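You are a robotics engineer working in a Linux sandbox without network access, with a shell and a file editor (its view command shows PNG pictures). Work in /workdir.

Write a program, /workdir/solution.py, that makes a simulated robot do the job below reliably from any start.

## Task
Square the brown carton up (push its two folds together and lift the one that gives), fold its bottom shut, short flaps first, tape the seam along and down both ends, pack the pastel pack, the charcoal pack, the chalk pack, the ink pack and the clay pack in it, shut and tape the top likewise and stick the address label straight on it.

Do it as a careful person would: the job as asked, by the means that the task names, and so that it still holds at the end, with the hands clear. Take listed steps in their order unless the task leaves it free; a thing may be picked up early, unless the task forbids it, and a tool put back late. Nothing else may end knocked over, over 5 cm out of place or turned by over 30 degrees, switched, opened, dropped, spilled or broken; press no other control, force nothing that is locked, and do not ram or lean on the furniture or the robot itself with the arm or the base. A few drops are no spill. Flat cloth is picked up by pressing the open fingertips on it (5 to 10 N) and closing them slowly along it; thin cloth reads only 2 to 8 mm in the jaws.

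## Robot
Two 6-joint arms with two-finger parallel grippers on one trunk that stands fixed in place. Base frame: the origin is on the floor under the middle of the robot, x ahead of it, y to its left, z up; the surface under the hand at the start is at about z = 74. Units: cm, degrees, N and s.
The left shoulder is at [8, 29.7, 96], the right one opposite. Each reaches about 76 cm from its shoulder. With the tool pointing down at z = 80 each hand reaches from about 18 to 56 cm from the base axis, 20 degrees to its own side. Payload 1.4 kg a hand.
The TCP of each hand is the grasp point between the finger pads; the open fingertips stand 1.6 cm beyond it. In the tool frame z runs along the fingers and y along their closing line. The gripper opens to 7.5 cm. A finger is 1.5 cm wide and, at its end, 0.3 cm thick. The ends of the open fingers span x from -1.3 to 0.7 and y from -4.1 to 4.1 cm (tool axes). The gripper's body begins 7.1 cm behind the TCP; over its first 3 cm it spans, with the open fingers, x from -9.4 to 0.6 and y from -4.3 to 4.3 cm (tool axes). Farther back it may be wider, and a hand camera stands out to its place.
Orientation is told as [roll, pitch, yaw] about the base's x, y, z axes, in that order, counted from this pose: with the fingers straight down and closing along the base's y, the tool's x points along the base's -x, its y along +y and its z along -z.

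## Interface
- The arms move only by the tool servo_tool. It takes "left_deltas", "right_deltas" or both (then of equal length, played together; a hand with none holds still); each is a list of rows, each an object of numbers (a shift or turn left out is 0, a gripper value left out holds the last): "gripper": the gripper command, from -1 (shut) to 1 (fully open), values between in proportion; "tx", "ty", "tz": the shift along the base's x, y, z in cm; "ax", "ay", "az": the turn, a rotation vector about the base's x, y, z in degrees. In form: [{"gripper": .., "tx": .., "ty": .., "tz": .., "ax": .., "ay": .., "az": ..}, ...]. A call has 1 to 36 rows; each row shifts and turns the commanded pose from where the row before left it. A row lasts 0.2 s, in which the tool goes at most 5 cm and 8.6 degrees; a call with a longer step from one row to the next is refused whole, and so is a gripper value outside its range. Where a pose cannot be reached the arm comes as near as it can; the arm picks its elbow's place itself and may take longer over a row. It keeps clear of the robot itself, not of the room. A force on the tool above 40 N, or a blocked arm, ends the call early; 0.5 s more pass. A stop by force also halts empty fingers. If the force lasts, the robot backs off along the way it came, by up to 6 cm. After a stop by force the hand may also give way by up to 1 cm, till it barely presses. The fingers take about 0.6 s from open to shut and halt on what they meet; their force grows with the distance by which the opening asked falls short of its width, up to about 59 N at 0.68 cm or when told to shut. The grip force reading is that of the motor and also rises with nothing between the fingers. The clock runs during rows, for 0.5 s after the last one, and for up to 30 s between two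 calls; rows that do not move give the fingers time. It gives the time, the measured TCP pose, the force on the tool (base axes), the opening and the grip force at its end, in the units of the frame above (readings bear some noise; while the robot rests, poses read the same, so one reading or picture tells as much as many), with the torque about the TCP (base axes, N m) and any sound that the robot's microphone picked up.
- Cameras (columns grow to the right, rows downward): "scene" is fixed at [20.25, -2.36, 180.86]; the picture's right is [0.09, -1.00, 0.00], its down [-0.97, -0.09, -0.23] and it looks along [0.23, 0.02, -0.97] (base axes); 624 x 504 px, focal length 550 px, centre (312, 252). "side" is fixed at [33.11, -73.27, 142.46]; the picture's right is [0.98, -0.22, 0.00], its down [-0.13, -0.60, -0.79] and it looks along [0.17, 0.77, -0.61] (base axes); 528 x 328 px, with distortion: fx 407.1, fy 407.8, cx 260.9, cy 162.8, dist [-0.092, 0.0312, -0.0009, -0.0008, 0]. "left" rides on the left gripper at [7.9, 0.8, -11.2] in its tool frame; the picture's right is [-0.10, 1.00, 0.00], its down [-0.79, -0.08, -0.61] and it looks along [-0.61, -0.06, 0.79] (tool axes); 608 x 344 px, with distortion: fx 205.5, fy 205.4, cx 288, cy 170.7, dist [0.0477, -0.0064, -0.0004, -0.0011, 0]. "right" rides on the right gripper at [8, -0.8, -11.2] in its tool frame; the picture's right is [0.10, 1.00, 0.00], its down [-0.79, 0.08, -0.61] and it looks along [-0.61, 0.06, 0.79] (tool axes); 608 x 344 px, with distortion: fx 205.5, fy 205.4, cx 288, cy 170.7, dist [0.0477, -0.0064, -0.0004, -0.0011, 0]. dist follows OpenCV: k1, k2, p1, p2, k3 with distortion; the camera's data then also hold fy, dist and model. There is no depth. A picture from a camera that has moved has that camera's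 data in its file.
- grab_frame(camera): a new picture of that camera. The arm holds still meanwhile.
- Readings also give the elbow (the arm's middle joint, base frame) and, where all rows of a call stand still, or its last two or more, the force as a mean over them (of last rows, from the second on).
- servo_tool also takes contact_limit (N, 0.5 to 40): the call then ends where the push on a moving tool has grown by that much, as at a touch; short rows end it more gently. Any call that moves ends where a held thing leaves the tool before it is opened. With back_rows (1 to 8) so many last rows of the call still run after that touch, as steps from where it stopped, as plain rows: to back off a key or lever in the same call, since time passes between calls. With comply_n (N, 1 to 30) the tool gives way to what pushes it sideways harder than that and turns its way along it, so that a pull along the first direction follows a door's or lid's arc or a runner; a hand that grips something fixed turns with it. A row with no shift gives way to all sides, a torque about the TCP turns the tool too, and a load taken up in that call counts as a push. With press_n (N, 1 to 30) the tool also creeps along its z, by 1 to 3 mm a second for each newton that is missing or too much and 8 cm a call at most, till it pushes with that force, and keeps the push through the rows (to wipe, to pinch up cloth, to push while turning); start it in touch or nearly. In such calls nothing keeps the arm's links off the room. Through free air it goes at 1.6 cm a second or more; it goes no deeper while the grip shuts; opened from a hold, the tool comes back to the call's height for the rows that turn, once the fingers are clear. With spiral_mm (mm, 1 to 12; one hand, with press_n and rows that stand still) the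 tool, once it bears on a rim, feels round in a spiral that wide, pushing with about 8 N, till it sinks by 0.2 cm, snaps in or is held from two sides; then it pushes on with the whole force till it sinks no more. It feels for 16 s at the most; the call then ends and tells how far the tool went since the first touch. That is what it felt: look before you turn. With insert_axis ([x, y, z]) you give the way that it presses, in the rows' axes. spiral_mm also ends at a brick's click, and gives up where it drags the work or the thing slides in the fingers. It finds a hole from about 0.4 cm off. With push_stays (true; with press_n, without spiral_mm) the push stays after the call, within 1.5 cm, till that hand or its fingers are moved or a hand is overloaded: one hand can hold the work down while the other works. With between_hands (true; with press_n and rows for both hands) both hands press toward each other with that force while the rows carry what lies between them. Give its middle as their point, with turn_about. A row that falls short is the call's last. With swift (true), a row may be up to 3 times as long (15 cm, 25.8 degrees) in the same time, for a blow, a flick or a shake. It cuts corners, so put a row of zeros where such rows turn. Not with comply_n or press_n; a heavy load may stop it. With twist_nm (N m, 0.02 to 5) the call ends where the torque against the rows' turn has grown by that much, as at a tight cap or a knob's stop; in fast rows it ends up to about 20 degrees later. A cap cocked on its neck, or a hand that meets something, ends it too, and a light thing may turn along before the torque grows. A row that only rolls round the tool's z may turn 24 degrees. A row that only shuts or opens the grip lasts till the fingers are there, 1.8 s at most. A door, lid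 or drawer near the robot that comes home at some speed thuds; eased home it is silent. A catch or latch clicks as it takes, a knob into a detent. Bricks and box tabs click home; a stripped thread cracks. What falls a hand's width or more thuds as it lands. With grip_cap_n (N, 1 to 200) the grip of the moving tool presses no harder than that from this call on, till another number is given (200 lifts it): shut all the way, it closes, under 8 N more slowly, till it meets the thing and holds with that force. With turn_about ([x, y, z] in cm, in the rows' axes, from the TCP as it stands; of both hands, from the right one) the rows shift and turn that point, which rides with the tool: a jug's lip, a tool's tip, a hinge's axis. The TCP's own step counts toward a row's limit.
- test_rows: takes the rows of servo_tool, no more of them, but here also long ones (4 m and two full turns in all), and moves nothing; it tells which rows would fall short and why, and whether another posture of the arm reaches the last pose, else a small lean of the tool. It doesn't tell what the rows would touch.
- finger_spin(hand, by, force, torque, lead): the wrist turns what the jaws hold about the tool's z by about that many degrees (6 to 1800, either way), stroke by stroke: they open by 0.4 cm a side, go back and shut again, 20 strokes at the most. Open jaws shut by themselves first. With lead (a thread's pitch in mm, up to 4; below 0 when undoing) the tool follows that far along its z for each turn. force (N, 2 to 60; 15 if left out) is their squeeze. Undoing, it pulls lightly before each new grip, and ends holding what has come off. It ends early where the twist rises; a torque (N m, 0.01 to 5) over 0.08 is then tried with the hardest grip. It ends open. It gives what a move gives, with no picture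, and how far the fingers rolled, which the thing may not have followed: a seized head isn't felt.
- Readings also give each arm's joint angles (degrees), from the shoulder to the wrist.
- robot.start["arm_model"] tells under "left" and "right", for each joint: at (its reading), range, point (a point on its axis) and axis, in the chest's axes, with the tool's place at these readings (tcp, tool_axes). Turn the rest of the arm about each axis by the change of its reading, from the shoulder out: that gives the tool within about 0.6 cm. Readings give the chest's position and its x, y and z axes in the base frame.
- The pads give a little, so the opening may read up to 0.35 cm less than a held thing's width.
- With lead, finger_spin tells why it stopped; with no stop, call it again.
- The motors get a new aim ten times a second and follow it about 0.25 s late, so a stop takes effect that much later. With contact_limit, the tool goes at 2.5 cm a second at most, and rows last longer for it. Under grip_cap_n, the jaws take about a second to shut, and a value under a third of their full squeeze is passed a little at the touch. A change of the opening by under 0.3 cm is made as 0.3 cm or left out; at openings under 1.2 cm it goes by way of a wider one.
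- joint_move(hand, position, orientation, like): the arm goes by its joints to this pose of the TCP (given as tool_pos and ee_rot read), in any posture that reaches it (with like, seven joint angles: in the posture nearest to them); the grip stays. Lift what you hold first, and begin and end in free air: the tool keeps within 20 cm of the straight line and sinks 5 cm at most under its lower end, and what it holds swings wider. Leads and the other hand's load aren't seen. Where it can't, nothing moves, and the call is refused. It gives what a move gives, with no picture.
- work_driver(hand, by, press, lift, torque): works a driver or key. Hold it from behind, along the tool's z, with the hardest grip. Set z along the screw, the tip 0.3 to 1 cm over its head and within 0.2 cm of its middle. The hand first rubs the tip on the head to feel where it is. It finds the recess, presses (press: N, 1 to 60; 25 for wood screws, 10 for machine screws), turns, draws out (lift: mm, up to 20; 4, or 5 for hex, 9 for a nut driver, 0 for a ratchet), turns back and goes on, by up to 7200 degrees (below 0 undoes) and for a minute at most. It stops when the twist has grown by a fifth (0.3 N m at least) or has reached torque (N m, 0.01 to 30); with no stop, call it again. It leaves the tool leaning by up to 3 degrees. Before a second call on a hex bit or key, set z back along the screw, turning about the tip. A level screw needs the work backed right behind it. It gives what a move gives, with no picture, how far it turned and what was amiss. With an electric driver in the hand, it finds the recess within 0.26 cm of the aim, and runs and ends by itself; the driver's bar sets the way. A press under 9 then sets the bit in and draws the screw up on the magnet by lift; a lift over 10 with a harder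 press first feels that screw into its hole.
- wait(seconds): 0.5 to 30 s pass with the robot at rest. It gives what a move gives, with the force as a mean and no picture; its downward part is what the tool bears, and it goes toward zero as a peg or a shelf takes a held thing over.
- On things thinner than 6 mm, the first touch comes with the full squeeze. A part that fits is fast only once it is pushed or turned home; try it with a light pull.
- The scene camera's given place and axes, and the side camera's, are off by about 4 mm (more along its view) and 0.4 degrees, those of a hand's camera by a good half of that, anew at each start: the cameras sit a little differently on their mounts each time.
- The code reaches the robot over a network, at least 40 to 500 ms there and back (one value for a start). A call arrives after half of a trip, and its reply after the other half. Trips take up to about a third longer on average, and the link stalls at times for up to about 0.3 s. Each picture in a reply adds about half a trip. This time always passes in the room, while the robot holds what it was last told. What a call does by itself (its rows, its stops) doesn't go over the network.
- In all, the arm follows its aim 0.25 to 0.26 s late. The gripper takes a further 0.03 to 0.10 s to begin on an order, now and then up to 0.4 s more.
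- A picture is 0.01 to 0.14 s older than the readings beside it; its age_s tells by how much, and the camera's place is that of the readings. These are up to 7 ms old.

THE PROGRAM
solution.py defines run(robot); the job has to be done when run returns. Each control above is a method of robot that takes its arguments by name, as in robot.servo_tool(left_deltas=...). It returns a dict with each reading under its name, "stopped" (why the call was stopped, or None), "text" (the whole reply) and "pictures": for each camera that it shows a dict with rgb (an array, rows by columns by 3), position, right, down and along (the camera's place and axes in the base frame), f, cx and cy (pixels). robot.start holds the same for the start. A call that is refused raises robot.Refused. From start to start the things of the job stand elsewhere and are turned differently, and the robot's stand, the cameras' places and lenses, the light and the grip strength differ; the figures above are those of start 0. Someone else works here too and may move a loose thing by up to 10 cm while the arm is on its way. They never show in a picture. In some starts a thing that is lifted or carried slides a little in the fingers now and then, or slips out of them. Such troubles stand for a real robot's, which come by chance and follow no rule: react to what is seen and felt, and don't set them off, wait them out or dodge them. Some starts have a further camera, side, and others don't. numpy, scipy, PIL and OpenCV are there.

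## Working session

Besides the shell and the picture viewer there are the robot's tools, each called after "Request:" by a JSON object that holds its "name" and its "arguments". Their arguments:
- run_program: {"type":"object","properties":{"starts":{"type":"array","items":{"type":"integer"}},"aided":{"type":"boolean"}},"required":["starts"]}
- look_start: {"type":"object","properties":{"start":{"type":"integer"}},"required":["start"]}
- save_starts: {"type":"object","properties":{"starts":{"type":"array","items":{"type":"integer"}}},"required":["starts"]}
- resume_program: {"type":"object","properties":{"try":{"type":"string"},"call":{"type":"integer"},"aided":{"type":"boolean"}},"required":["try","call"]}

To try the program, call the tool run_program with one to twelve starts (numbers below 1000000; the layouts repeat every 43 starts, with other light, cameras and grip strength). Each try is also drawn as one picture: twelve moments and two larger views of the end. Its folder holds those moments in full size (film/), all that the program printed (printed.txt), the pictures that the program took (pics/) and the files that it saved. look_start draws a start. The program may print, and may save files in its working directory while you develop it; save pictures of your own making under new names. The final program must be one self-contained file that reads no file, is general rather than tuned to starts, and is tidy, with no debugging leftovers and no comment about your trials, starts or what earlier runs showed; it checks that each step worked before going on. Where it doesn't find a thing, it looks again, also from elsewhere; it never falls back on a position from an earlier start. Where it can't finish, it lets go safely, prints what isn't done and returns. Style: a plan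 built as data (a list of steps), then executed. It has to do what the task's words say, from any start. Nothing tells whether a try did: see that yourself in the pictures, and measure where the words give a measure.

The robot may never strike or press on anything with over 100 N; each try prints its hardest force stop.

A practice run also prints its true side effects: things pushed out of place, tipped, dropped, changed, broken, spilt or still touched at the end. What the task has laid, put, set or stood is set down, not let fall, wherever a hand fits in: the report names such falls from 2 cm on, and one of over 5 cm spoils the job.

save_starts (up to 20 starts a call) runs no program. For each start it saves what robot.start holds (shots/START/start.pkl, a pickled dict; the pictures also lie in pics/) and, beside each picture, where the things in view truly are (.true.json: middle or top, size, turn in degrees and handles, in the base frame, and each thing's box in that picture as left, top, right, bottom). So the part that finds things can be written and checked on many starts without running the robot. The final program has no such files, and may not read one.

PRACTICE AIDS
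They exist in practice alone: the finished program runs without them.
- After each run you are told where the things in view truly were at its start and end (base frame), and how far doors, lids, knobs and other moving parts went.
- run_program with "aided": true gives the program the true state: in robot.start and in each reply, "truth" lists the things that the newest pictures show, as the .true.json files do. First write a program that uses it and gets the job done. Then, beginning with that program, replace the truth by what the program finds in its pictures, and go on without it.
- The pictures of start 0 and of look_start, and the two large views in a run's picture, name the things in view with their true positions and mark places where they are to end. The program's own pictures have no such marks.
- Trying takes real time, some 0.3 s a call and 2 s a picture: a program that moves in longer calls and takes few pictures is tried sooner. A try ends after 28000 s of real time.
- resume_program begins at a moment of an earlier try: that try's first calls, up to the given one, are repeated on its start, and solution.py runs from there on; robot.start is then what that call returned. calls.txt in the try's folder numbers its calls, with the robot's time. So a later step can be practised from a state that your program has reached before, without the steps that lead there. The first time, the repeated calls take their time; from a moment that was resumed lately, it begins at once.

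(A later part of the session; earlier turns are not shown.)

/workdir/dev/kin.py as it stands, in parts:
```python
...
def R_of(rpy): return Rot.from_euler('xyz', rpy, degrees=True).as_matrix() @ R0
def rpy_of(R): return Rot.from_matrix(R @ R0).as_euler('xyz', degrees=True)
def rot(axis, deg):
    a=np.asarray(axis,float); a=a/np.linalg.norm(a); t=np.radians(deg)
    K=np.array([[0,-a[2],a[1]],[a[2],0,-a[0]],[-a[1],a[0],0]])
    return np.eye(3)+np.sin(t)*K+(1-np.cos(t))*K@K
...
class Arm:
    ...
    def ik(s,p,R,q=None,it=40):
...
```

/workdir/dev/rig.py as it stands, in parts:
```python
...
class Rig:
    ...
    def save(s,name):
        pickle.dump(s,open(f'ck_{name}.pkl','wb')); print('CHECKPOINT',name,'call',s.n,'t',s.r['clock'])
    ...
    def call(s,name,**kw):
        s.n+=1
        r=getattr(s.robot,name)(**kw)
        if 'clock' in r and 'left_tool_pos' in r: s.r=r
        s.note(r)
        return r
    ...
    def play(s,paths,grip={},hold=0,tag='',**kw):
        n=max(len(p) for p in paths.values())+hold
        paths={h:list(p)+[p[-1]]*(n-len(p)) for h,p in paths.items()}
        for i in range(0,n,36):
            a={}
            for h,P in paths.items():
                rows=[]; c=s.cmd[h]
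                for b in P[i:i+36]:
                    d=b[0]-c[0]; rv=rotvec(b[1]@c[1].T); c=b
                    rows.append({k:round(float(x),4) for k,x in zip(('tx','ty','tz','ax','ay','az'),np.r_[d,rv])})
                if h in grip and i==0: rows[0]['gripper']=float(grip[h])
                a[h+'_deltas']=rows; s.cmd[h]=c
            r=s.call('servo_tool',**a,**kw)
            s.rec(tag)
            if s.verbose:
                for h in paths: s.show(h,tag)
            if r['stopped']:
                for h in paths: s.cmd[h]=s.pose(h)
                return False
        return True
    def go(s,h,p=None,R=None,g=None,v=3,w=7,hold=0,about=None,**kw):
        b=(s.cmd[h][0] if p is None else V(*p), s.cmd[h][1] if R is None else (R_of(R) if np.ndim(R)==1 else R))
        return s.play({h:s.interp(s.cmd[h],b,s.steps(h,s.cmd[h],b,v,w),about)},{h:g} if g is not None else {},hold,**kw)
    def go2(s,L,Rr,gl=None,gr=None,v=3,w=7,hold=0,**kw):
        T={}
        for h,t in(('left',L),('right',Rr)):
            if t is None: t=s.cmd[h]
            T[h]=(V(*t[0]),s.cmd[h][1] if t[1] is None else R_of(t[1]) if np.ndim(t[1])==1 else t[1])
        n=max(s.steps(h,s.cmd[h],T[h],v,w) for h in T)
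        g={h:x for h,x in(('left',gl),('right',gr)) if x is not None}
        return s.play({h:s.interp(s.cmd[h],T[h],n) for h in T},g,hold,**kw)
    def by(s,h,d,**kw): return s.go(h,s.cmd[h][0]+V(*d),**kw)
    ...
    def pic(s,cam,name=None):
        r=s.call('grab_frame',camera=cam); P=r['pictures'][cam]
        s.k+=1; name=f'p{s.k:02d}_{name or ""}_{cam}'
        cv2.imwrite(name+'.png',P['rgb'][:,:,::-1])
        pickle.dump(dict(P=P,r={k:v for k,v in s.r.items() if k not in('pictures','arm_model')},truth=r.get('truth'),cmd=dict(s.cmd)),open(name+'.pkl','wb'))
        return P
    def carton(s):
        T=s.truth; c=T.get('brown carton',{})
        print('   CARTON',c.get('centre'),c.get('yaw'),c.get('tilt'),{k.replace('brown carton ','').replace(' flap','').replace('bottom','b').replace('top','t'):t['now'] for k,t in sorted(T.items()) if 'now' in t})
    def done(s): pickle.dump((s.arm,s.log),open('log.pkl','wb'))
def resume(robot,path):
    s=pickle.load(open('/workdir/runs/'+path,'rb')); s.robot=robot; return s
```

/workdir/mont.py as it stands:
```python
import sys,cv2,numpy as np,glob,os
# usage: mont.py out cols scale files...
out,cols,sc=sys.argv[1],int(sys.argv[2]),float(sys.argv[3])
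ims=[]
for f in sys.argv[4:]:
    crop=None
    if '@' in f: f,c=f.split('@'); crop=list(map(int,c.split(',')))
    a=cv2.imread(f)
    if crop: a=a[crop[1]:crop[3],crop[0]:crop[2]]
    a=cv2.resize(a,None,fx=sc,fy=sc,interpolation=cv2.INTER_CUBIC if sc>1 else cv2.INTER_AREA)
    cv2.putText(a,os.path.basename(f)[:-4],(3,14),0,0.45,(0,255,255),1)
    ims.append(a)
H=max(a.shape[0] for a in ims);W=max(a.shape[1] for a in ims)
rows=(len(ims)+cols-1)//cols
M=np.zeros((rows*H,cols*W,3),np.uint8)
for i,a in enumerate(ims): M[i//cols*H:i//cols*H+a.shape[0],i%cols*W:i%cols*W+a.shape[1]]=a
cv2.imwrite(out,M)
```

```bash
cd /workdir; d=$(ls -d runs/* | tail -1); echo $d; head -24 $d/printed.txt | cut -c1-330; python3 mont.py v/a.png 2 1.3 $d/p0[134678]*.png
```

```text
runs/005_start4
[1]  r t3.0 p[ 53.1 -32.6  88.9] e[ 0.1 -0.6  0.9] dq[-0.5 -9.7 16.8 -2.4  0.3 -1.3] F[-4.3, 0.7, -1.6] w7.51  ['right hand out of reach, approached as far as the arm can: row 11 (row 11: joint 4 at its end (1 is at the shoulder); short by 0.7 cm and 0.0 degrees)'] IKERR 1.2
[2]  r t6.8 p[ 51.7 -34.5  84.1] e[-1.3 -0.5 -0.9] dq[-0.5 -0.3  2.7 -0.5  0.2  2.4] F[4.4, 0.8, 0.2] w7.51   
[3]  r t10.1 p[ 51.6 -27.3  90.8] e[-0.5 -2.3 -1.2] dq[ -1.    1.9  -1.5   1.1   0.1 -19.2] F[-0.3, -1.1, -0.3] w7.51  ['right hand out of reach, approached as far as the arm can: row 11 (row 11: joint 4 at its end (1 is at the shoulder); short by 0.5 cm and 3.0 degrees)'] IKERR 6.5
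[4]  r t12.1 p[ 51.5 -27.2  90.8] e[-0.5 -2.2 -1.2] dq[ -0.9  -4.4  11.7  -0.9   0.1 -18.5] F[-1.1, -0.3, -0.1] w7.51   IKERR 5.5
[5]  r t13.6 p[ 52.1 -24.   89.2] e[ -5.9 -19.    9.2] dq[-15.4 -11.8  -0.   12.8   0.1 -33.9] F[-5.3, -1.4, -1.3] w0.0  ['right hand out of reach, approached as far as the arm can: row 2 (row 2: joint 4 at its end (1 is at the shoulder); short by 1.7 cm and 0.0 degrees)'] IKERR 7.9
[6]  r t16.6 p[ 34.  -30.8  88.4] e[ -6.  -18.8   8.4] dq[-24.2 -27.6  21.9   6.1   0.2 -41.2] F[2.2, 0.9, 0.0] w0.0   
[7]  r t18.2 p[ 34.2 -30.8  87.8] e[ -5.8 -18.8   8.8] dq[-24.2 -28.6  22.5   5.7   0.2 -41.3] F[1.8, 1.0, 0.7] w0.0   
[8]  r t19.6 p[ 34.4 -30.8  87.2] e[ -5.6 -18.8   9.2] dq[-24.2 -29.6  23.1   5.3   0.2 -41.3] F[0.9, 0.2, 1.2] w0.0   
[9]  r t21.0 p[ 34.3 -30.8  86.4] e[ -5.7 -18.8   9.4] dq[-24.2 -30.3  24.2   4.6   0.2 -41.3] F[-0.6, 0.9, 1.2] w0.0   
[10]  r t22.4 p[ 34.2 -30.8  85.3] e[ -5.8 -18.8   9.3] dq[-24.2 -30.5  25.1   3.9   0.2 -41.3] F[0.0, 0.4, 1.2] w0.0   
[11]  r t23.8 p[ 34.2 -30.8  84.3] e[ -5.8 -18.8   9.3] dq[-24.2 -30.8  26.1   3.3   0.2 -41.3] F[-0.5, 0.3, 1.3] w0.0   
[12]  r t25.3 p[ 34.2 -30.9  83.3] e[ -5.8 -18.9   9.3] dq[-24.3 -30.9  26.9   2.6   0.2 -41.4] F[0.8, 0.6, 0.7] w0.0   
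[13]  r t26.7 p[ 34.2 -30.9  82.3] e[ -5.8 -18.9   9.3] dq[-24.3 -31.1  27.8   1.8   0.2 -41.5] F[1.2, -0.1, 0.4] w0.0   
[14]  r t28.1 p[ 34.2 -30.9  81.3] e[ -5.8 -18.9   9.3] dq[-24.3 -31.1  28.6   1.    0.2 -41.5] F[0.5, 0.3, 1.3] w0.0   
[15]  r t29.6 p[ 34.2 -30.9  81.3] e[ -5.8 -18.9   9.3] dq[-24.3 -31.1  28.6   0.9   0.2 -41.5] F[-0.7, 0.9, 1.2] w0.0   
[16]  r t31.0 p[ 34.3 -30.9  80.3] e[ -5.7 -18.9   9.3] dq[-24.3 -31.   29.2   0.2   0.2 -41.5] F[0.0, 0.5, 0.3] w0.0   
[17]  r t32.4 p[ 34.2 -30.9  79.9] e[ -5.8 -18.9   9.9] dq[-24.4 -31.9  29.6   1.    0.2 -41.5] F[-1.3, 0.3, 6.9] w0.0   
[18]  r t33.9 p[ 34.2 -30.9  79.9] e[ -5.8 -18.9   9.9] dq[-24.4 -31.8  29.6   1.    0.2 -41.5] F[-1.0, 1.4, 6.6] w0.0   
[19]  r t36.2 p[ 33.4 -30.9  87.9] e[ -6.6 -18.9   7.9] dq[-24.4 -28.4  24.1   4.8   0.1 -41.5] F[0.1, 0.9, -2.1] w0.0   
[20]  r t40.5 p[ 34.2 -30.9  81.3] e[ -5.8 -18.9   9.3] dq[-24.4 -31.   28.3   1.2   0.1 -41.5] F[0.2, 0.6, 1.9] w0.0   
[21]  r t42.1 p[ 34.3 -30.9  81.2] e[ -5.7 -18.9   9.2] dq[-24.4 -31.   28.4   0.9   0.1 -41.5] F[0.3, 0.5, 1.6] w0.0   
[22]  r t43.9 p[ 33.7 -31.   84. ] e[ -6.3 -19.    8. ] dq[-24.4 -28.6  26.4   2.5   0.1 -41.5] F[0.1, 0.0, -1.3] w0.0   
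[23]  l t47.4 p[39.5 12.4 99.6] e[-0.5  0.4 -0.5] dq[-0.3 -0.7 -0.3  4.5  3.1 -3.5] F[0.5, 1.2, 0.5] w7.51  ['right hand out of reach, approached as far as the arm can: row 12 (row 12: joint 4 at its end (1 is at the shoulder); short by 1.7 cm and 0.0 degrees)'] 
[23]  r t47.4 p[ 33.9 -25.5 103.1] e[ -6.1 -19.5   7.1] dq[-21.7 -33.2  33.2  -1.   -0.  -39.3] F[-1.3, -1.4, -2.4] w7.44  ['right hand out of reach, approached as far as the arm can: row 12 (row 12: joint 4 at its end (1 is at the shoulder); short by 1.7 cm and 0.0 degrees)'] IKERR 0.3
```

View /workdir/v/a.png

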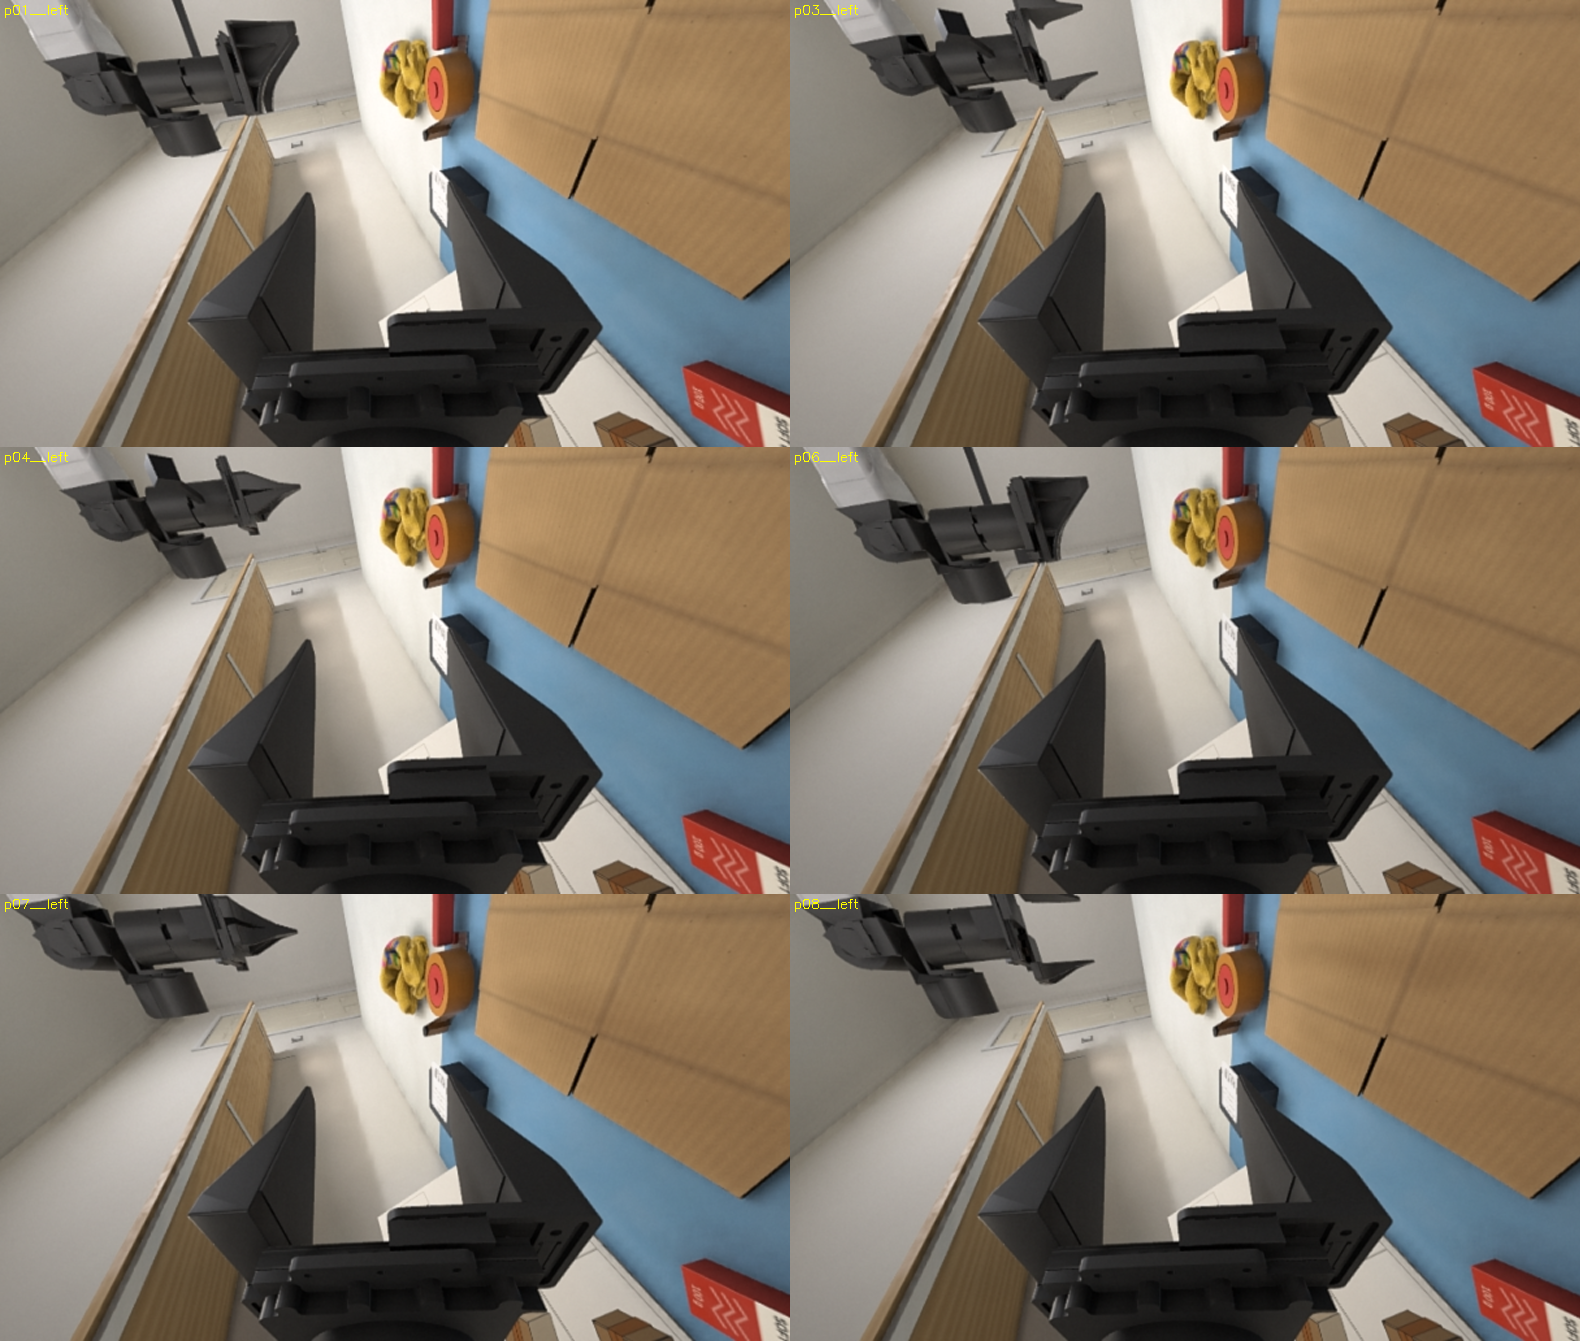

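```bash
cd /workdir; python3 - <<'E'
s=open('dev/rig.py').read()
s=s.replace("""        for i in range(0,n,36):
            a={}""","""        for h,P in paths.items():
            q=s.q(h)
            for j,b in enumerate(P):
                q,e=s.arm[h].ik(*b,q)
                if e>0.1 or q[2]<12: raise RuntimeError(f'unreachable {h} row {j} {b[0]} {rpy_of(b[1])} q{q} e{e}')
        for i in range(0,n,36):
            a={}""")
s=s.replace("if r['stopped']:","if r['stopped'] or 'out of reach' in r['text']:")
s+="""
def start_no(): return int(os.getcwd().split('start')[-1].split('_')[0])
"""
open('dev/rig.py','w').write(s)
E
cat > solution.py <<'E'
import sys; sys.path.insert(0,'/workdir/dev')
from rig import *
def gun(g):
    h='right'
    g.go2(([42,8,100],[-90,0,0]),([42,-8,100],[0,0,0]),hold=2)
    g.pic('left','grip'); g.go(h,g=-1,hold=4); g.pic('left','grip')
    g.go(h,R=[0,0,-90],hold=2); g.pic('left','grip'); g.go(h,g=1,hold=4); g.pic('left','grip')
    g.go(h,[37.5,-31.5,86],[0,0,2],hold=2); g.pic('right','above')
    g.go(h,[37.5,-31.5,76.9],hold=2,v=2); g.pic('right','at')
    g.go(h,g=-1,hold=5); g.pic('right','shut')
    g.by(h,[0,0,10],v=1,hold=3); g.pic('right','up'); g.pic('scene','up')
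    g.save('gunup')
    g.go(h,[32,-12,96],hold=3); g.pic('left','gun')
    g.go(h,[38,-8,112],[0,-90,0],w=5,hold=3); g.pic('left','gun'); g.pic('right','gun'); g.pic('scene','gun')
    for a in (-45,-90,-110):
        g.go(h,[42,-12,112],rot(X,a)@R_of([0,-90,0]),w=5,hold=3); g.pic('left','gun'); g.pic('right','gun')
def square(g):
    T=g.truth
    g.go2(([40.5,18.5,84],[0,0,90]),([40.5,-22,84],[0,0,-90]),gl=-1,gr=-1,hold=2)
    g.pic('left'); g.pic('right')
    g.go2(([40.5,18.5,75.2],None),([40.5,-22,75.2],None),v=1.5,hold=2)
    g.pic('left'); g.pic('right'); g.carton()
    g.go2(([40.5,16.5,75.2],None),([40.5,-20.5,75.2],None),v=0.5,hold=2); g.carton()
    g.pic('left'); g.pic('right'); g.carton()
    g.save('touch')
    for a in (0,5,10,20,30,45,60,75,90):
        t=np.radians(a)
        g.go2(([40.5,15.8,75.2],None),([40.5,-5.5-15*np.cos(t)+1.0,75.2+15*np.sin(t)],None),v=1,hold=1); g.pic('scene'); g.carton()
        if a in(20,60,90): g.pic('side')
def run(robot):
    g=Rig(robot)
    try: {4:gun,47:square}[start_no()](g)
    finally: g.done()
E
```

```text
(no output)
```

Request:
{"name": "run_program", "arguments": {"starts": [4,47], "aided": true}}

```text
start 4: the program crashed; ended at 0 s after 0 calls; force stops 0; side effects: none; picture: runs/006_start4/film.png
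truly, at the start (base frame, cm): brown carton middle [40.5, 5.5, 74.2], turned -90.0 degrees; pastel pack middle [35.9, 23.8, 75.2], turned -16.0 degrees; brown carton inside top [36.0, 5.5, 81.8], turned -90.0 degrees; charcoal pack middle [31.1, 35.8, 75.1], turned -125.0 degrees; chalk pack middle [58.0, 35.6, 75.4], turned -139.0 degrees; ink pack middle [47.5, 28.8, 76.0], turned 31.0 degrees; clay pack middle [60.2, 21.6, 75.2], turned 34.0 degrees; address label middle [64.5, -21.0, 81.5], turned -90.0 degrees; red tape gun middle [42.4, -29.6, 76.9], turned 2.0 degrees; yellow t-shirt middle [48.1, -52.8, 77.2], its own corners (two of the hem, then the upper outer ends) [[48.9, -64.4, 74.2], [51.4, -50.5, 74.1], [43.4, -51.8, 74.1], [50.9, -56.8, 76.3]], the middle of its top edge [47.1, -60.8, 77.8], 20% lying open; brown carton left bottom flap middle [32.0, 9.0, 74.8], turned to 0.0 degrees (shut 90.0, open 0.0); brown carton left wall middle [40.5, 9.0, 74.8], turned to 2.0 degrees (shut 90.0, open 0.0); brown carton left top flap middle [49.0, 9.0, 74.8], turned to 0.0 degrees (shut 90.0, open 0.0); brown carton front bottom flap middle [31.6, 5.5, 74.2], turned to 0.0 degrees (shut 90.0, open 0.0); brown carton right bottom flap middle [32.0, -13.0, 74.4], turned to -0.0 degrees (shut 90.0, open 0.0); brown carton front top flap middle [49.4, 5.5, 74.2], turned to 0.0 degrees (shut 90.0, open 0.0)
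truly, at the end (base frame, cm): brown carton middle [40.5, 5.5, 74.2], turned -90.0 degrees; pastel pack middle [35.9, 23.8, 75.2], turned -16.0 degrees; brown carton inside top [36.0, 5.5, 81.8], turned -90.0 degrees; charcoal pack middle [31.1, 35.8, 75.1], turned -125.0 degrees; chalk pack middle [58.0, 35.6, 75.4], turned -139.0 degrees; ink pack middle [47.5, 28.8, 76.0], turned 31.0 degrees; clay pack middle [60.2, 21.6, 75.2], turned 34.0 degrees; address label middle [64.5, -21.0, 81.5], turned -90.0 degrees; red tape gun middle [42.4, -29.6, 76.9], turned 2.0 degrees; yellow t-shirt middle [48.1, -52.8, 77.2], its own corners (two of the hem, then the upper outer ends) [[48.9, -64.4, 74.2], [51.4, -50.5, 74.1], [43.4, -51.8, 74.1], [50.9, -56.8, 76.3]], the middle of its top edge [47.1, -60.8, 77.8], 20% lying open; brown carton left bottom flap middle [32.0, 9.0, 74.8], turned to 0.0 degrees (shut 90.0, open 0.0); brown carton left wall middle [40.5, 9.0, 74.8], turned to 2.0 degrees (shut 90.0, open 0.0); brown carton left top flap middle [49.0, 9.0, 74.8], turned to 0.0 degrees (shut 90.0, open 0.0); brown carton front bottom flap middle [31.6, 5.5, 74.2], turned to 0.0 degrees (shut 90.0, open 0.0); brown carton right bottom flap middle [32.0, -13.0, 74.4], turned to -0.0 degrees (shut 90.0, open 0.0); brown carton front top flap middle [49.4, 5.5, 74.2], turned to 0.0 degrees (shut 90.0, open 0.0)
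truly, parts that move: brown carton left bottom flap turns from 90 (shut) to 0 (open) degrees: 0 at the start, 0 to 0 on the way, 0 at the end; brown carton left wall turns from 90 (shut) to 0 (open) degrees: 2 at the start, 2 to 2 on the way, 2 at the end; brown carton left top flap turns from 90 (shut) to 0 (open) degrees: 0 at the start, 0 to 0 on the way, 0 at the end; brown carton front bottom flap turns from 90 (shut) to 0 (open) degrees: 0 at the start, 0 to 0 on the way, 0 at the end; brown carton right bottom flap turns from 90 (shut) to 0 (open) degrees: -0 at the start, -0 to -0 on the way, -0 at the end; brown carton front top flap turns from 90 (shut) to 0 (open) degrees: 0 at the start, 0 to 0 on the way, 0 at the end
Traceback (most recent call last):
  File "solution.py", line 32, in run
    try: {4:gun,47:square}[start_no()](g)
         ~~~~~~~~~~~~~~~~~~~~~~~~~~~~~^^^
  File "solution.py", line 5, in gun
    g.go2(([42,8,100],[-90,0,0]),([42,-8,100],[0,0,0]),hold=2)
    ~~~~~^^^^^^^^^^^^^^^^^^^^^^^^^^^^^^^^^^^^^^^^^^^^^^^^^^^^^
  File "/workdir/dev/rig.py", line 86, in go2
    return s.play({h:s.interp(s.cmd[h],T[h],n) for h in T},g,hold,**kw)
           ~~~~~~^^^^^^^^^^^^^^^^^^^^^^^^^^^^^^^^^^^^^^^^^^^^^^^^^^^^^^
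  File "/workdir/dev/rig.py", line 58, in play
    if e>0.1 or q[2]<12: raise RuntimeError(f'unreachable {h} row {j} {b[0]} {rpy_of(b[1])} q{q} e{e}')
                         ^^^^^^^^^^^^^^^^^^^^^^^^^^^^^^^^^^^^^^^^^^^^^^^^^^^^^^^^^^^^^^^^^^^^^^^^^^^^^^
RuntimeError: unreachable right row 13 [ 39.86 -13.59  99.14] [-0.05  0.21 -0.09] q[23.17 34.93 56.18 88.   89.97 23.26] e0.6094167989207203

start 47: the program crashed; ended at 26 s after 27 calls; force stops 0; side effects: parcel right is still touched; parcel left is still touched; picture: runs/006_start47/film.png
truly, at the start (base frame, cm): brown carton middle [40.5, 5.5, 74.2], turned -90.0 degrees; pastel pack middle [35.9, 23.8, 75.2], turned -16.0 degrees; brown carton inside top [36.0, 5.5, 81.8], turned -90.0 degrees; charcoal pack middle [31.1, 35.8, 75.1], turned -125.0 degrees; chalk pack middle [58.0, 35.6, 75.4], turned -139.0 degrees; ink pack middle [47.5, 28.8, 76.0], turned 31.0 degrees; clay pack middle [60.2, 21.6, 75.2], turned 34.0 degrees; address label middle [64.5, -21.0, 81.5], turned -90.0 degrees; red tape gun middle [42.4, -29.6, 76.9], turned 2.0 degrees; yellow t-shirt middle [48.1, -52.8, 77.2], its own corners (two of the hem, then the upper outer ends) [[48.9, -64.4, 74.2], [51.4, -50.5, 74.1], [43.4, -51.8, 74.1], [50.9, -56.8, 76.3]], the middle of its top edge [47.1, -60.8, 77.8], 20% lying open; brown carton left bottom flap middle [32.0, 9.0, 74.8], turned to 0.0 degrees (shut 90.0, open 0.0); brown carton left wall middle [40.5, 9.0, 74.8], turned to 2.0 degrees (shut 90.0, open 0.0); brown carton right bottom flap middle [32.0, -13.0, 74.4], turned to -0.0 degrees (shut 90.0, open 0.0); brown carton front bottom flap middle [31.6, 5.5, 74.2], turned to 0.0 degrees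 (shut 90.0, open 0.0); brown carton right wall middle [40.5, -13.0, 74.4], turned to 2.0 degrees (shut 90.0, open 0.0); brown carton left top flap middle [49.0, 9.0, 74.8], turned to 0.0 degrees (shut 90.0, open 0.0)
truly, at the end (base frame, cm): pastel pack middle [35.9, 23.8, 75.2], turned -16.0 degrees; brown carton inside top [35.8, 10.3, 85.3], turned -92.0 degrees; charcoal pack middle [31.1, 35.8, 75.1], turned -125.0 degrees; chalk pack middle [58.0, 35.6, 75.4], turned -139.0 degrees; ink pack middle [47.5, 28.8, 76.0], turned 31.0 degrees; clay pack middle [60.2, 21.6, 75.2], turned 34.0 degrees; address label middle [64.5, -21.0, 81.5], turned -90.0 degrees; brown carton left wall middle [40.3, 10.9, 77.5], turned to 2.0 degrees (shut 90.0, open 0.0); brown carton right wall middle [39.4, -9.8, 85.0], turned to 2.0 degrees (shut 90.0, open 0.0); brown carton left top flap middle [48.8, 10.5, 77.5], turned to 0.0 degrees (shut 90.0, open 0.0); brown carton right top flap middle [47.9, -10.1, 85.0], turned to -0.0 degrees (shut 90.0, open 0.0); brown carton left bottom flap middle [31.8, 11.3, 77.4], turned to 0.0 degrees (shut 90.0, open 0.0); brown carton back wall middle [39.6, -6.3, 84.3], turned to 178.0 degrees (shut 90.0, open 0.0); brown carton right bottom flap middle [30.9, -9.4, 85.0], turned to -0.0 degrees (shut 90.0, open 0.0); brown carton front top flap middle [49.0, 7.0, 78.1], turned to 0.0 degrees (shut 90.0, open 0.0); brown carton back top flap middle [48.4, -6.6, 84.3], turned to 0.0 degrees (shut 90.0, open 0.0)
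truly, parts that move: brown carton left bottom flap turns from 90 (shut) to 0 (open) degrees: 0 at the start, 0 to 0 on the way, 0 at the end; brown carton left wall turns from 90 (shut) to 0 (open) degrees: 2 at the start, 2 to 2 on the way, 2 at the end; brown carton right bottom flap turns from 90 (shut) to 0 (open) degrees: -0 at the start, -0 to -0 on the way, -0 at the end; brown carton front bottom flap turns from 90 (shut) to 0 (open) degrees: 0 at the start, 0 to 0 on the way, 0 at the end; brown carton right wall turns from 90 (shut) to 0 (open) degrees: 2 at the start, 2 to 2 on the way, 2 at the end; brown carton left top flap turns from 90 (shut) to 0 (open) degrees: 0 at the start, 0 to 0 on the way, 0 at the end; brown carton right top flap turns from 90 (shut) to 0 (open) degrees: -0 at the start, -0 to -0 on the way, -0 at the end; brown carton back wall turns from 90 (shut) to 0 (open) degrees: 178 at the start, 178 to 178 on the way, 178 at the end
20.9 p[40.7 17.4 75.5] e[0.2 1.6 0.3] dq[-1.2 -1.1  0.4  0.8  3.  -0.6] F[-2.3, 5.4, 4.6] w0.0   
[21]  r t20.9 p[ 39.6 -19.1  84.1] e[-0.9 -4.  -1.7] dq[-2.4  1.5  1.1  2.5  7.1 -0.3] F[-0.4, -10.0, 0.2] w0.0   
   CARTON [40.5, 5.5, 74.2] -90.0 0 {'back t': 0.0, 'back wall': 178.0, 'front b': 0.0, 'front t': 0.0, 'left b': 0.0, 'left t': 0.0, 'left wall': 2.0, 'right b': -0.0, 'right t': -0.0, 'right wall': 2.0}
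[23]  l t23.0 p[40.7 17.7 75.5] e[0.2 1.9 0.3] dq[-1.3 -1.1  0.2  1.3  3.8 -0.6] F[-1.3, 6.4, 7.0] w0.0   
[23]  r t23.0 p[ 39.4 -18.   86.5] e[-1.1 -6.  -1.7] dq[-3.4  1.2  1.3  5.4 10.6 -0.2] F[-1.5, -13.4, 1.1] w0.0   
   CARTON [40.5, 5.5, 74.2] -90.0 0 {'back t': 0.0, 'back wall': 178.0, 'front b': 0.0, 'front t': 0.0, 'left b': 0.0, 'left t': 0.0, 'left wall': 2.0, 'right b': -0.0, 'right t': -0.0, 'right wall': 2.0}
[26]  l t25.5 p[40.8 18.2 75.5] e[0.3 2.4 0.3] dq[-1.6 -1.1  0.   1.8  4.8 -0.6] F[-1.1, 6.8, 7.2] w0.0   
[26]  r t25.5 p[ 39.5 -16.5  89.2] e[-1.  -8.1 -0.5] dq[-4.3 -1.1  1.7  8.3 13.8 -0.9] F[-2.3, -17.1, 4.6] w0.0   
   CARTON [40.5, 5.5, 74.2] -90.0 0 {'back t': 0.0, 'back wall': 178.0, 'front b': 0.0, 'front t': 0.0, 'left b': 0.0, 'left t': 0.0, 'left wall': 2.0, 'right b': -0.0, 'right t': -0.0, 'right wall': 2.0}
Traceback (most recent call last):
  File "solution.py", line 32, in run
    try: {4:gun,47:square}[start_no()](g)
         ~~~~~~~~~~~~~~~~~~~~~~~~~~~~~^^^
  File "solution.py", line 28, in square
    g.go2(([40.5,15.8,75.2],None),([40.5,-5.5-15*np.cos(t)+1.0,75.2+15*np.sin(t)],None),v=1,hold=1); g.pic('scene'); g.carton()
    ~~~~~^^^^^^^^^^^^^^^^^^^^^^^^^^^^^^^^^^^^^^^^^^^^^^^^^^^^^^^^^^^^^^^^^^^^^^^^^^^^^^^^^^^^^^^^^^
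  File "/workdir/dev/rig.py", line 86, in go2
    return s.play({h:s.interp(s.cmd[h],T[h],n) for h in T},g,hold,**kw)
           ~~~~~~^^^^^^^^^^^^^^^^^^^^^^^^^^^^^^^^^^^^^^^^^^^^^^^^^^^^^^
  File "/workdir/dev/rig.py", line 58, in play
    if e>0.1 or q[2]<12: raise RuntimeError(f'unreachable {h} row {j} {b[0]} {rpy_of(b[1])} q{q} e{e}')
                         ^^^^^^^^^^^^^^^^^^^^^^^^^^^^^^^^^^^^^^^^^^^^^^^^^^^^^^^^^^^^^^^^^^^^^^^^^^^^^^
RuntimeError: unreachable right row 1 [40.5  -6.44 89.94] [  0.   0. -90.] q[ 29.02  28.86  86.68  64.46  89.99 118.  ] e0.3658761648221313
```

```bash
cd /workdir; ls runs; for d in $(ls -d runs/* | tail -2); do echo $d; cut -c1-260 $d/printed.txt; done
```

```text
003_start4
004_start4
005_start4
006_start4
006_start47
runs/006_start4
Traceback (most recent call last):
  File "solution.py", line 32, in run
    try: {4:gun,47:square}[start_no()](g)
         ~~~~~~~~~~~~~~~~~~~~~~~~~~~~~^^^
  File "solution.py", line 5, in gun
    g.go2(([42,8,100],[-90,0,0]),([42,-8,100],[0,0,0]),hold=2)
    ~~~~~^^^^^^^^^^^^^^^^^^^^^^^^^^^^^^^^^^^^^^^^^^^^^^^^^^^^^
  File "/workdir/dev/rig.py", line 86, in go2
    return s.play({h:s.interp(s.cmd[h],T[h],n) for h in T},g,hold,**kw)
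           ~~~~~~^^^^^^^^^^^^^^^^^^^^^^^^^^^^^^^^^^^^^^^^^^^^^^^^^^^^^^
  File "/workdir/dev/rig.py", line 58, in play
    if e>0.1 or q[2]<12: raise RuntimeError(f'unreachable {h} row {j} {b[0]} {rpy_of(b[1])} q{q} e{e}')
                         ^^^^^^^^^^^^^^^^^^^^^^^^^^^^^^^^^^^^^^^^^^^^^^^^^^^^^^^^^^^^^^^^^^^^^^^^^^^^^^
RuntimeError: unreachable right row 13 [ 39.86 -13.59  99.14] [-0.05  0.21 -0.09] q[23.17 34.93 56.18 88.   89.97 23.26] e0.6094167989207203
runs/006_start47
[1]  l t4.1 p[40.8 18.6 84.8] e[0.3 0.1 0.8] dq[-0.6 -0.9 -0.5  0.6 -0.7 -0.8] F[-0.5, 1.1, 1.7] w0.0   
[1]  r t4.1 p[ 40.7 -22.2  84.6] e[ 0.2 -0.2  0.6] dq[-0.3 -0.7 -0.6  0.6  0.  -0.9] F[-0.9, -0.1, 0.8] w0.0   
[4]  l t7.1 p[41.1 18.4 76. ] e[ 0.6 -0.1  0.8] dq[-0.4 -0.6 -1.1  0.8 -0.6 -0.5] F[0.7, -0.4, 1.5] w0.0   
[4]  r t7.1 p[ 40.8 -21.9  76.1] e[0.3 0.1 0.9] dq[-0.2 -0.9 -1.   1.7 -0.8 -0.7] F[-1.6, 1.1, 5.1] w0.0   
   CARTON [40.5, 5.5, 74.2] -90.0 0 {'back t': 0.0, 'back wall': 178.0, 'front b': 0.0, 'left b': 0.0, 'left t': 0.0, 'left wall': 2.0, 'right b': -0.0, 'right t': -0.0, 'right wall': 2.0}
[7]  l t9.7 p[40.7 17.  75.8] e[0.2 0.5 0.5] dq[-0.8 -1.1  0.3  0.2  0.2 -0.6] F[-1.3, 2.2, 2.7] w0.0   
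[7]  r t9.7 p[ 40.9 -20.9  75.8] e[ 0.4 -0.4  0.6] dq[-0.8 -0.8 -0.4  0.6  0.  -0.8] F[-0.6, -1.6, 1.0] w0.0   
   CARTON [40.5, 5.5, 74.2] -90.0 0 {'back t': 0.0, 'back wall': 178.0, 'front b': 0.0, 'left b': 0.0, 'left t': 0.0, 'left wall': 2.0, 'right b': -0.0, 'right t': -0.0, 'right wall': 2.0}
   CARTON [40.5, 5.5, 74.2] -90.0 0 {'back t': 0.0, 'back wall': 178.0, 'front b': 0.0, 'left b': 0.0, 'left t': 0.0, 'left wall': 2.0, 'right b': -0.0, 'right t': -0.0, 'right wall': 2.0}
CHECKPOINT touch call 9 t 9.7
[10]  l t11.4 p[40.7 16.9 75.7] e[0.2 1.1 0.5] dq[-1.3 -1.3  0.6  0.3  1.2 -0.8] F[-2.7, 4.8, 3.3] w0.0   
[10]  r t11.4 p[ 40.9 -20.8  75.7] e[ 0.4 -1.4  0.5] dq[-1.4 -1.   0.1  0.5  1.6 -0.9] F[-2.1, -4.0, 3.9] w0.0   
   CARTON [40.5, 5.5, 74.2] -90.0 0 {'back t': 0.0, 'back wall': 178.0, 'front b': 0.0, 'left b': 0.0, 'left t': 0.0, 'left wall': 2.0, 'right b': -0.0, 'right t': -0.0, 'right wall': 2.0}
[12]  l t13.1 p[40.7 16.9 75.7] e[0.2 1.1 0.5] dq[-1.3 -1.3  0.6  0.4  1.3 -0.7] F[-2.1, 3.9, 2.8] w0.0   
[12]  r t13.1 p[ 40.6 -20.8  75.7] e[ 0.1 -1.4 -0.8] dq[-1.3  1.   0.3 -1.1  1.9 -0.4] F[0.4, -3.6, -0.2] w0.0   
   CARTON [40.5, 5.5, 74.2] -90.0 0 {'back t': 0.0, 'back wall': 178.0, 'front b': 0.0, 'left b': 0.0, 'left t': 0.0, 'left wall': 2.0, 'right b': -0.0, 'right t': -0.0, 'right wall': 2.0}
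[14]  l t14.8 p[40.7 17.  75.6] e[0.2 1.2 0.5] dq[-1.3 -1.2  0.6  0.4  1.4 -0.6] F[-2.8, 3.7, 2.8] w0.0   
[14]  r t14.8 p[ 39.6 -20.8  76.5] e[-0.9 -1.5 -1.3] dq[-1.1  1.4  0.9 -0.1  2.  -0.6] F[-0.1, -1.9, -1.7] w0.0   
   CARTON [40.5, 5.5, 74.2] -90.0 0 {'back t': 0.0, 'back wall': 178.0, 'front b': 0.0, 'left b': 0.0, 'left t': 0.0, 'left wall': 2.0, 'right b': -0.0, 'right t': -0.0, 'right wall': 2.0}
[16]  l t16.7 p[40.7 17.  75.6] e[0.2 1.2 0.5] dq[-1.2 -1.2  0.5  0.5  1.6 -0.6] F[-2.5, 4.3, 3.1] w0.0   
[16]  r t16.7 p[ 39.5 -20.6  78.9] e[-1.  -2.  -1.5] dq[-1.3  1.5  1.1  0.3  3.  -0.4] F[0.9, -4.2, -1.1] w0.0   
   CARTON [40.5, 5.5, 74.2] -90.0 0 {'back t': 0.0, 'back wall': 178.0, 'front b': 0.0, 'left b': 0.0, 'left t': 0.0, 'left wall': 2.0, 'right b': -0.0, 'right t': -0.0, 'right wall': 2.0}
[19]  l t18.9 p[40.7 17.1 75.6] e[0.2 1.3 0.4] dq[-1.2 -1.2  0.5  0.6  1.8 -0.6] F[-1.6, 4.5, 2.5] w0.0   
[19]  r t18.9 p[ 39.6 -20.2  81.1] e[-0.9 -2.7 -1.6] dq[-1.8  1.5  1.2  1.   4.4 -0.5] F[-0.3, -5.8, -1.6] w0.0   
   CARTON [40.5, 5.5, 74.2] -90.0 0 {'back t': 0.0, 'back wall': 178.0, 'front b': 0.0, 'left b': 0.0, 'left t': 0.0, 'left wall': 2.0, 'right b': -0.0, 'right t': -0.0, 'right wall': 2.0}
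[21]  l t20.9 p[40.7 17.4 75.5] e[0.2 1.6 0.3] dq[-1.2 -1.1  0.4  0.8  3.  -0.6] F[-2.3, 5.4, 4.6] w0.0   
[21]  r t20.9 p[ 39.6 -19.1  84.1] e[-0.9 -4.  -1.7] dq[-2.4  1.5  1.1  2.5  7.1 -0.3] F[-0.4, -10.0, 0.2] w0.0   
   CARTON [40.5, 5.5, 74.2] -90.0 0 {'back t': 0.0, 'back wall': 178.0, 'front b': 0.0, 'front t': 0.0, 'left b': 0.0, 'left t': 0.0, 'left wall': 2.0, 'right b': -0.0, 'right t': -0.0, 'right wall': 2.0}
[23]  l t23.0 p[40.7 17.7 75.5] e[0.2 1.9 0.3] dq[-1.3 -1.1  0.2  1.3  3.8 -0.6] F[-1.3, 6.4, 7.0] w0.0   
[23]  r t23.0 p[ 39.4 -18.   86.5] e[-1.1 -6.  -1.7] dq[-3.4  1.2  1.3  5.4 10.6 -0.2] F[-1.5, -13.4, 1.1] w0.0   
   CARTON [40.5, 5.5, 74.2] -90.0 0 {'back t': 0.0, 'back wall': 178.0, 'front b': 0.0, 'front t': 0.0, 'left b': 0.0, 'left t': 0.0, 'left wall': 2.0, 'right b': -0.0, 'right t': -0.0, 'right wall': 2.0}
[26]  l t25.5 p[40.8 18.2 75.5] e[0.3 2.4 0.3] dq[-1.6 -1.1  0.   1.8  4.8 -0.6] F[-1.1, 6.8, 7.2] w0.0   
[26]  r t25.5 p[ 39.5 -16.5  89.2] e[-1.  -8.1 -0.5] dq[-4.3 -1.1  1.7  8.3 13.8 -0.9] F[-2.3, -17.1, 4.6] w0.0   
   CARTON [40.5, 5.5, 74.2] -90.0 0 {'back t': 0.0, 'back wall': 178.0, 'front b': 0.0, 'front t': 0.0, 'left b': 0.0, 'left t': 0.0, 'left wall': 2.0, 'right b': -0.0, 'right t': -0.0, 'right wall': 2.0}
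Traceback (most recent call last):
  File "solution.py", line 32, in run
    try: {4:gun,47:square}[start_no()](g)
         ~~~~~~~~~~~~~~~~~~~~~~~~~~~~~^^^
  File "solution.py", line 28, in square
    g.go2(([40.5,15.8,75.2],None),([40.5,-5.5-15*np.cos(t)+1.0,75.2+15*np.sin(t)],None),v=1,hold=1); g.pic('scene'); g.carton()
    ~~~~~^^^^^^^^^^^^^^^^^^^^^^^^^^^^^^^^^^^^^^^^^^^^^^^^^^^^^^^^^^^^^^^^^^^^^^^^^^^^^^^^^^^^^^^^^^
  File "/workdir/dev/rig.py", line 86, in go2
    return s.play({h:s.interp(s.cmd[h],T[h],n) for h in T},g,hold,**kw)
           ~~~~~~^^^^^^^^^^^^^^^^^^^^^^^^^^^^^^^^^^^^^^^^^^^^^^^^^^^^^^
  File "/workdir/dev/rig.py", line 58, in play
    if e>0.1 or q[2]<12: raise RuntimeError(f'unreachable {h} row {j} {b[0]} {rpy_of(b[1])} q{q} e{e}')
                         ^^^^^^^^^^^^^^^^^^^^^^^^^^^^^^^^^^^^^^^^^^^^^^^^^^^^^^^^^^^^^^^^^^^^^^^^^^^^^^
RuntimeError: unreachable right row 1 [40.5  -6.44 89.94] [  0.   0. -90.] q[ 29.02  28.86  86.68  64.46  89.99 118.  ] e0.3658761648221313
```

```bash
cd /workdir; d=runs/006_start47; ls $d/*.png; python3 mont.py v/a.png 2 1.3 $d/p05*.png $d/p06*.png $d/p11*.png $d/p15*.png
```

```text
runs/006_start47/film.png
runs/006_start47/p01__left.png
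runs/006_start47/p02__right.png
runs/006_start47/p03__left.png
runs/006_start47/p04__right.png
runs/006_start47/p05__left.png
runs/006_start47/p06__right.png
runs/006_start47/p07__scene.png
runs/006_start47/p08__scene.png
runs/006_start47/p09__scene.png
runs/006_start47/p10__scene.png
runs/006_start47/p11__side.png
runs/006_start47/p12__scene.png
runs/006_start47/p13__scene.png
runs/006_start47/p14__scene.png
runs/006_start47/p15__side.png
runs/006_start47/p16__scene.png
```

View /workdir/v/a.png

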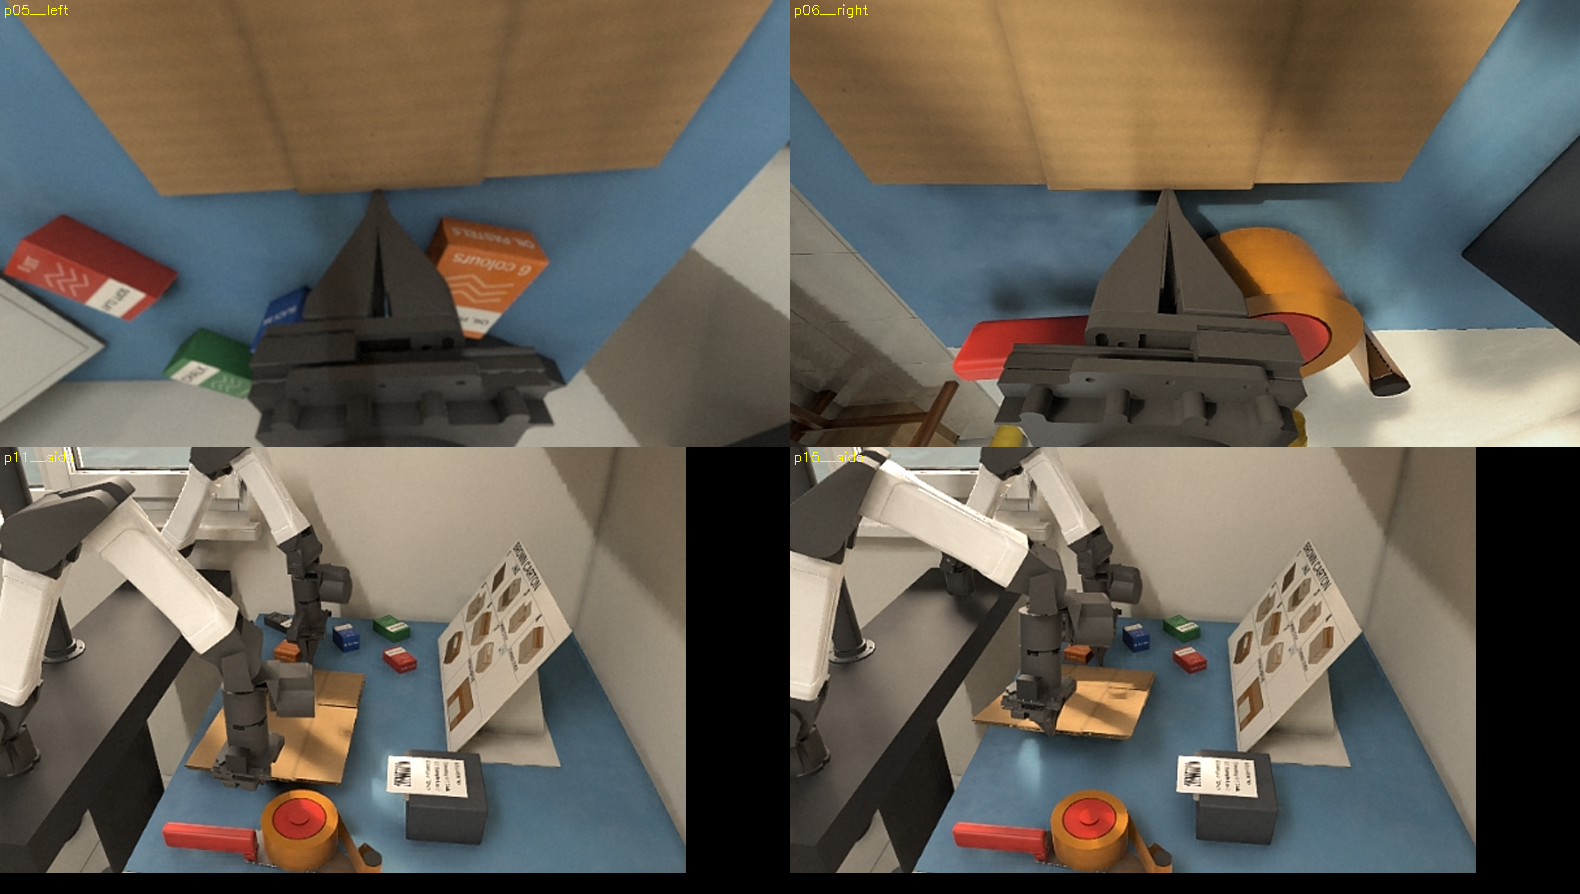

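```bash
cd /workdir; python3 - <<'E'
s=open('dev/rig.py').read()
s=s.replace("""    def carton(s):
        T=s.truth;""","""    def carton(s,cam=None):
        if cam: s.call('grab_frame',camera=cam)
        T=s.truth;""")
open('dev/rig.py','w').write(s)
E
cat > solution.py <<'E'
import sys; sys.path.insert(0,'/workdir/dev')
from rig import *
def run(robot):
    g=resume(robot,'006_start47/ck_touch.pkl')
    def w(): print('     walls',[(k[13:],t['centre'],t['now']) for k,t in g.truth.items() if k.endswith('left wall') or k.endswith('right wall')])
    try:
        for d in (2,4,6,8,10):
            g.go2(([40.5,16.5-d,75.2],None),([40.5,-20.5+d,75.2],None),v=1,hold=1); w()
        g.pic('side')
        g.go2(([40.5,16.5-5,75.2],None),([40.5,-20.5+5,75.2],None),v=1,hold=1); w()
        for z in (1,2,4,7):
            g.go2(([40.5,16.5-5-z*0.3,76+z],None),None,v=1,hold=1); w()
        g.pic('side')
    finally: g.done()
E
```

```text
(no output)
```

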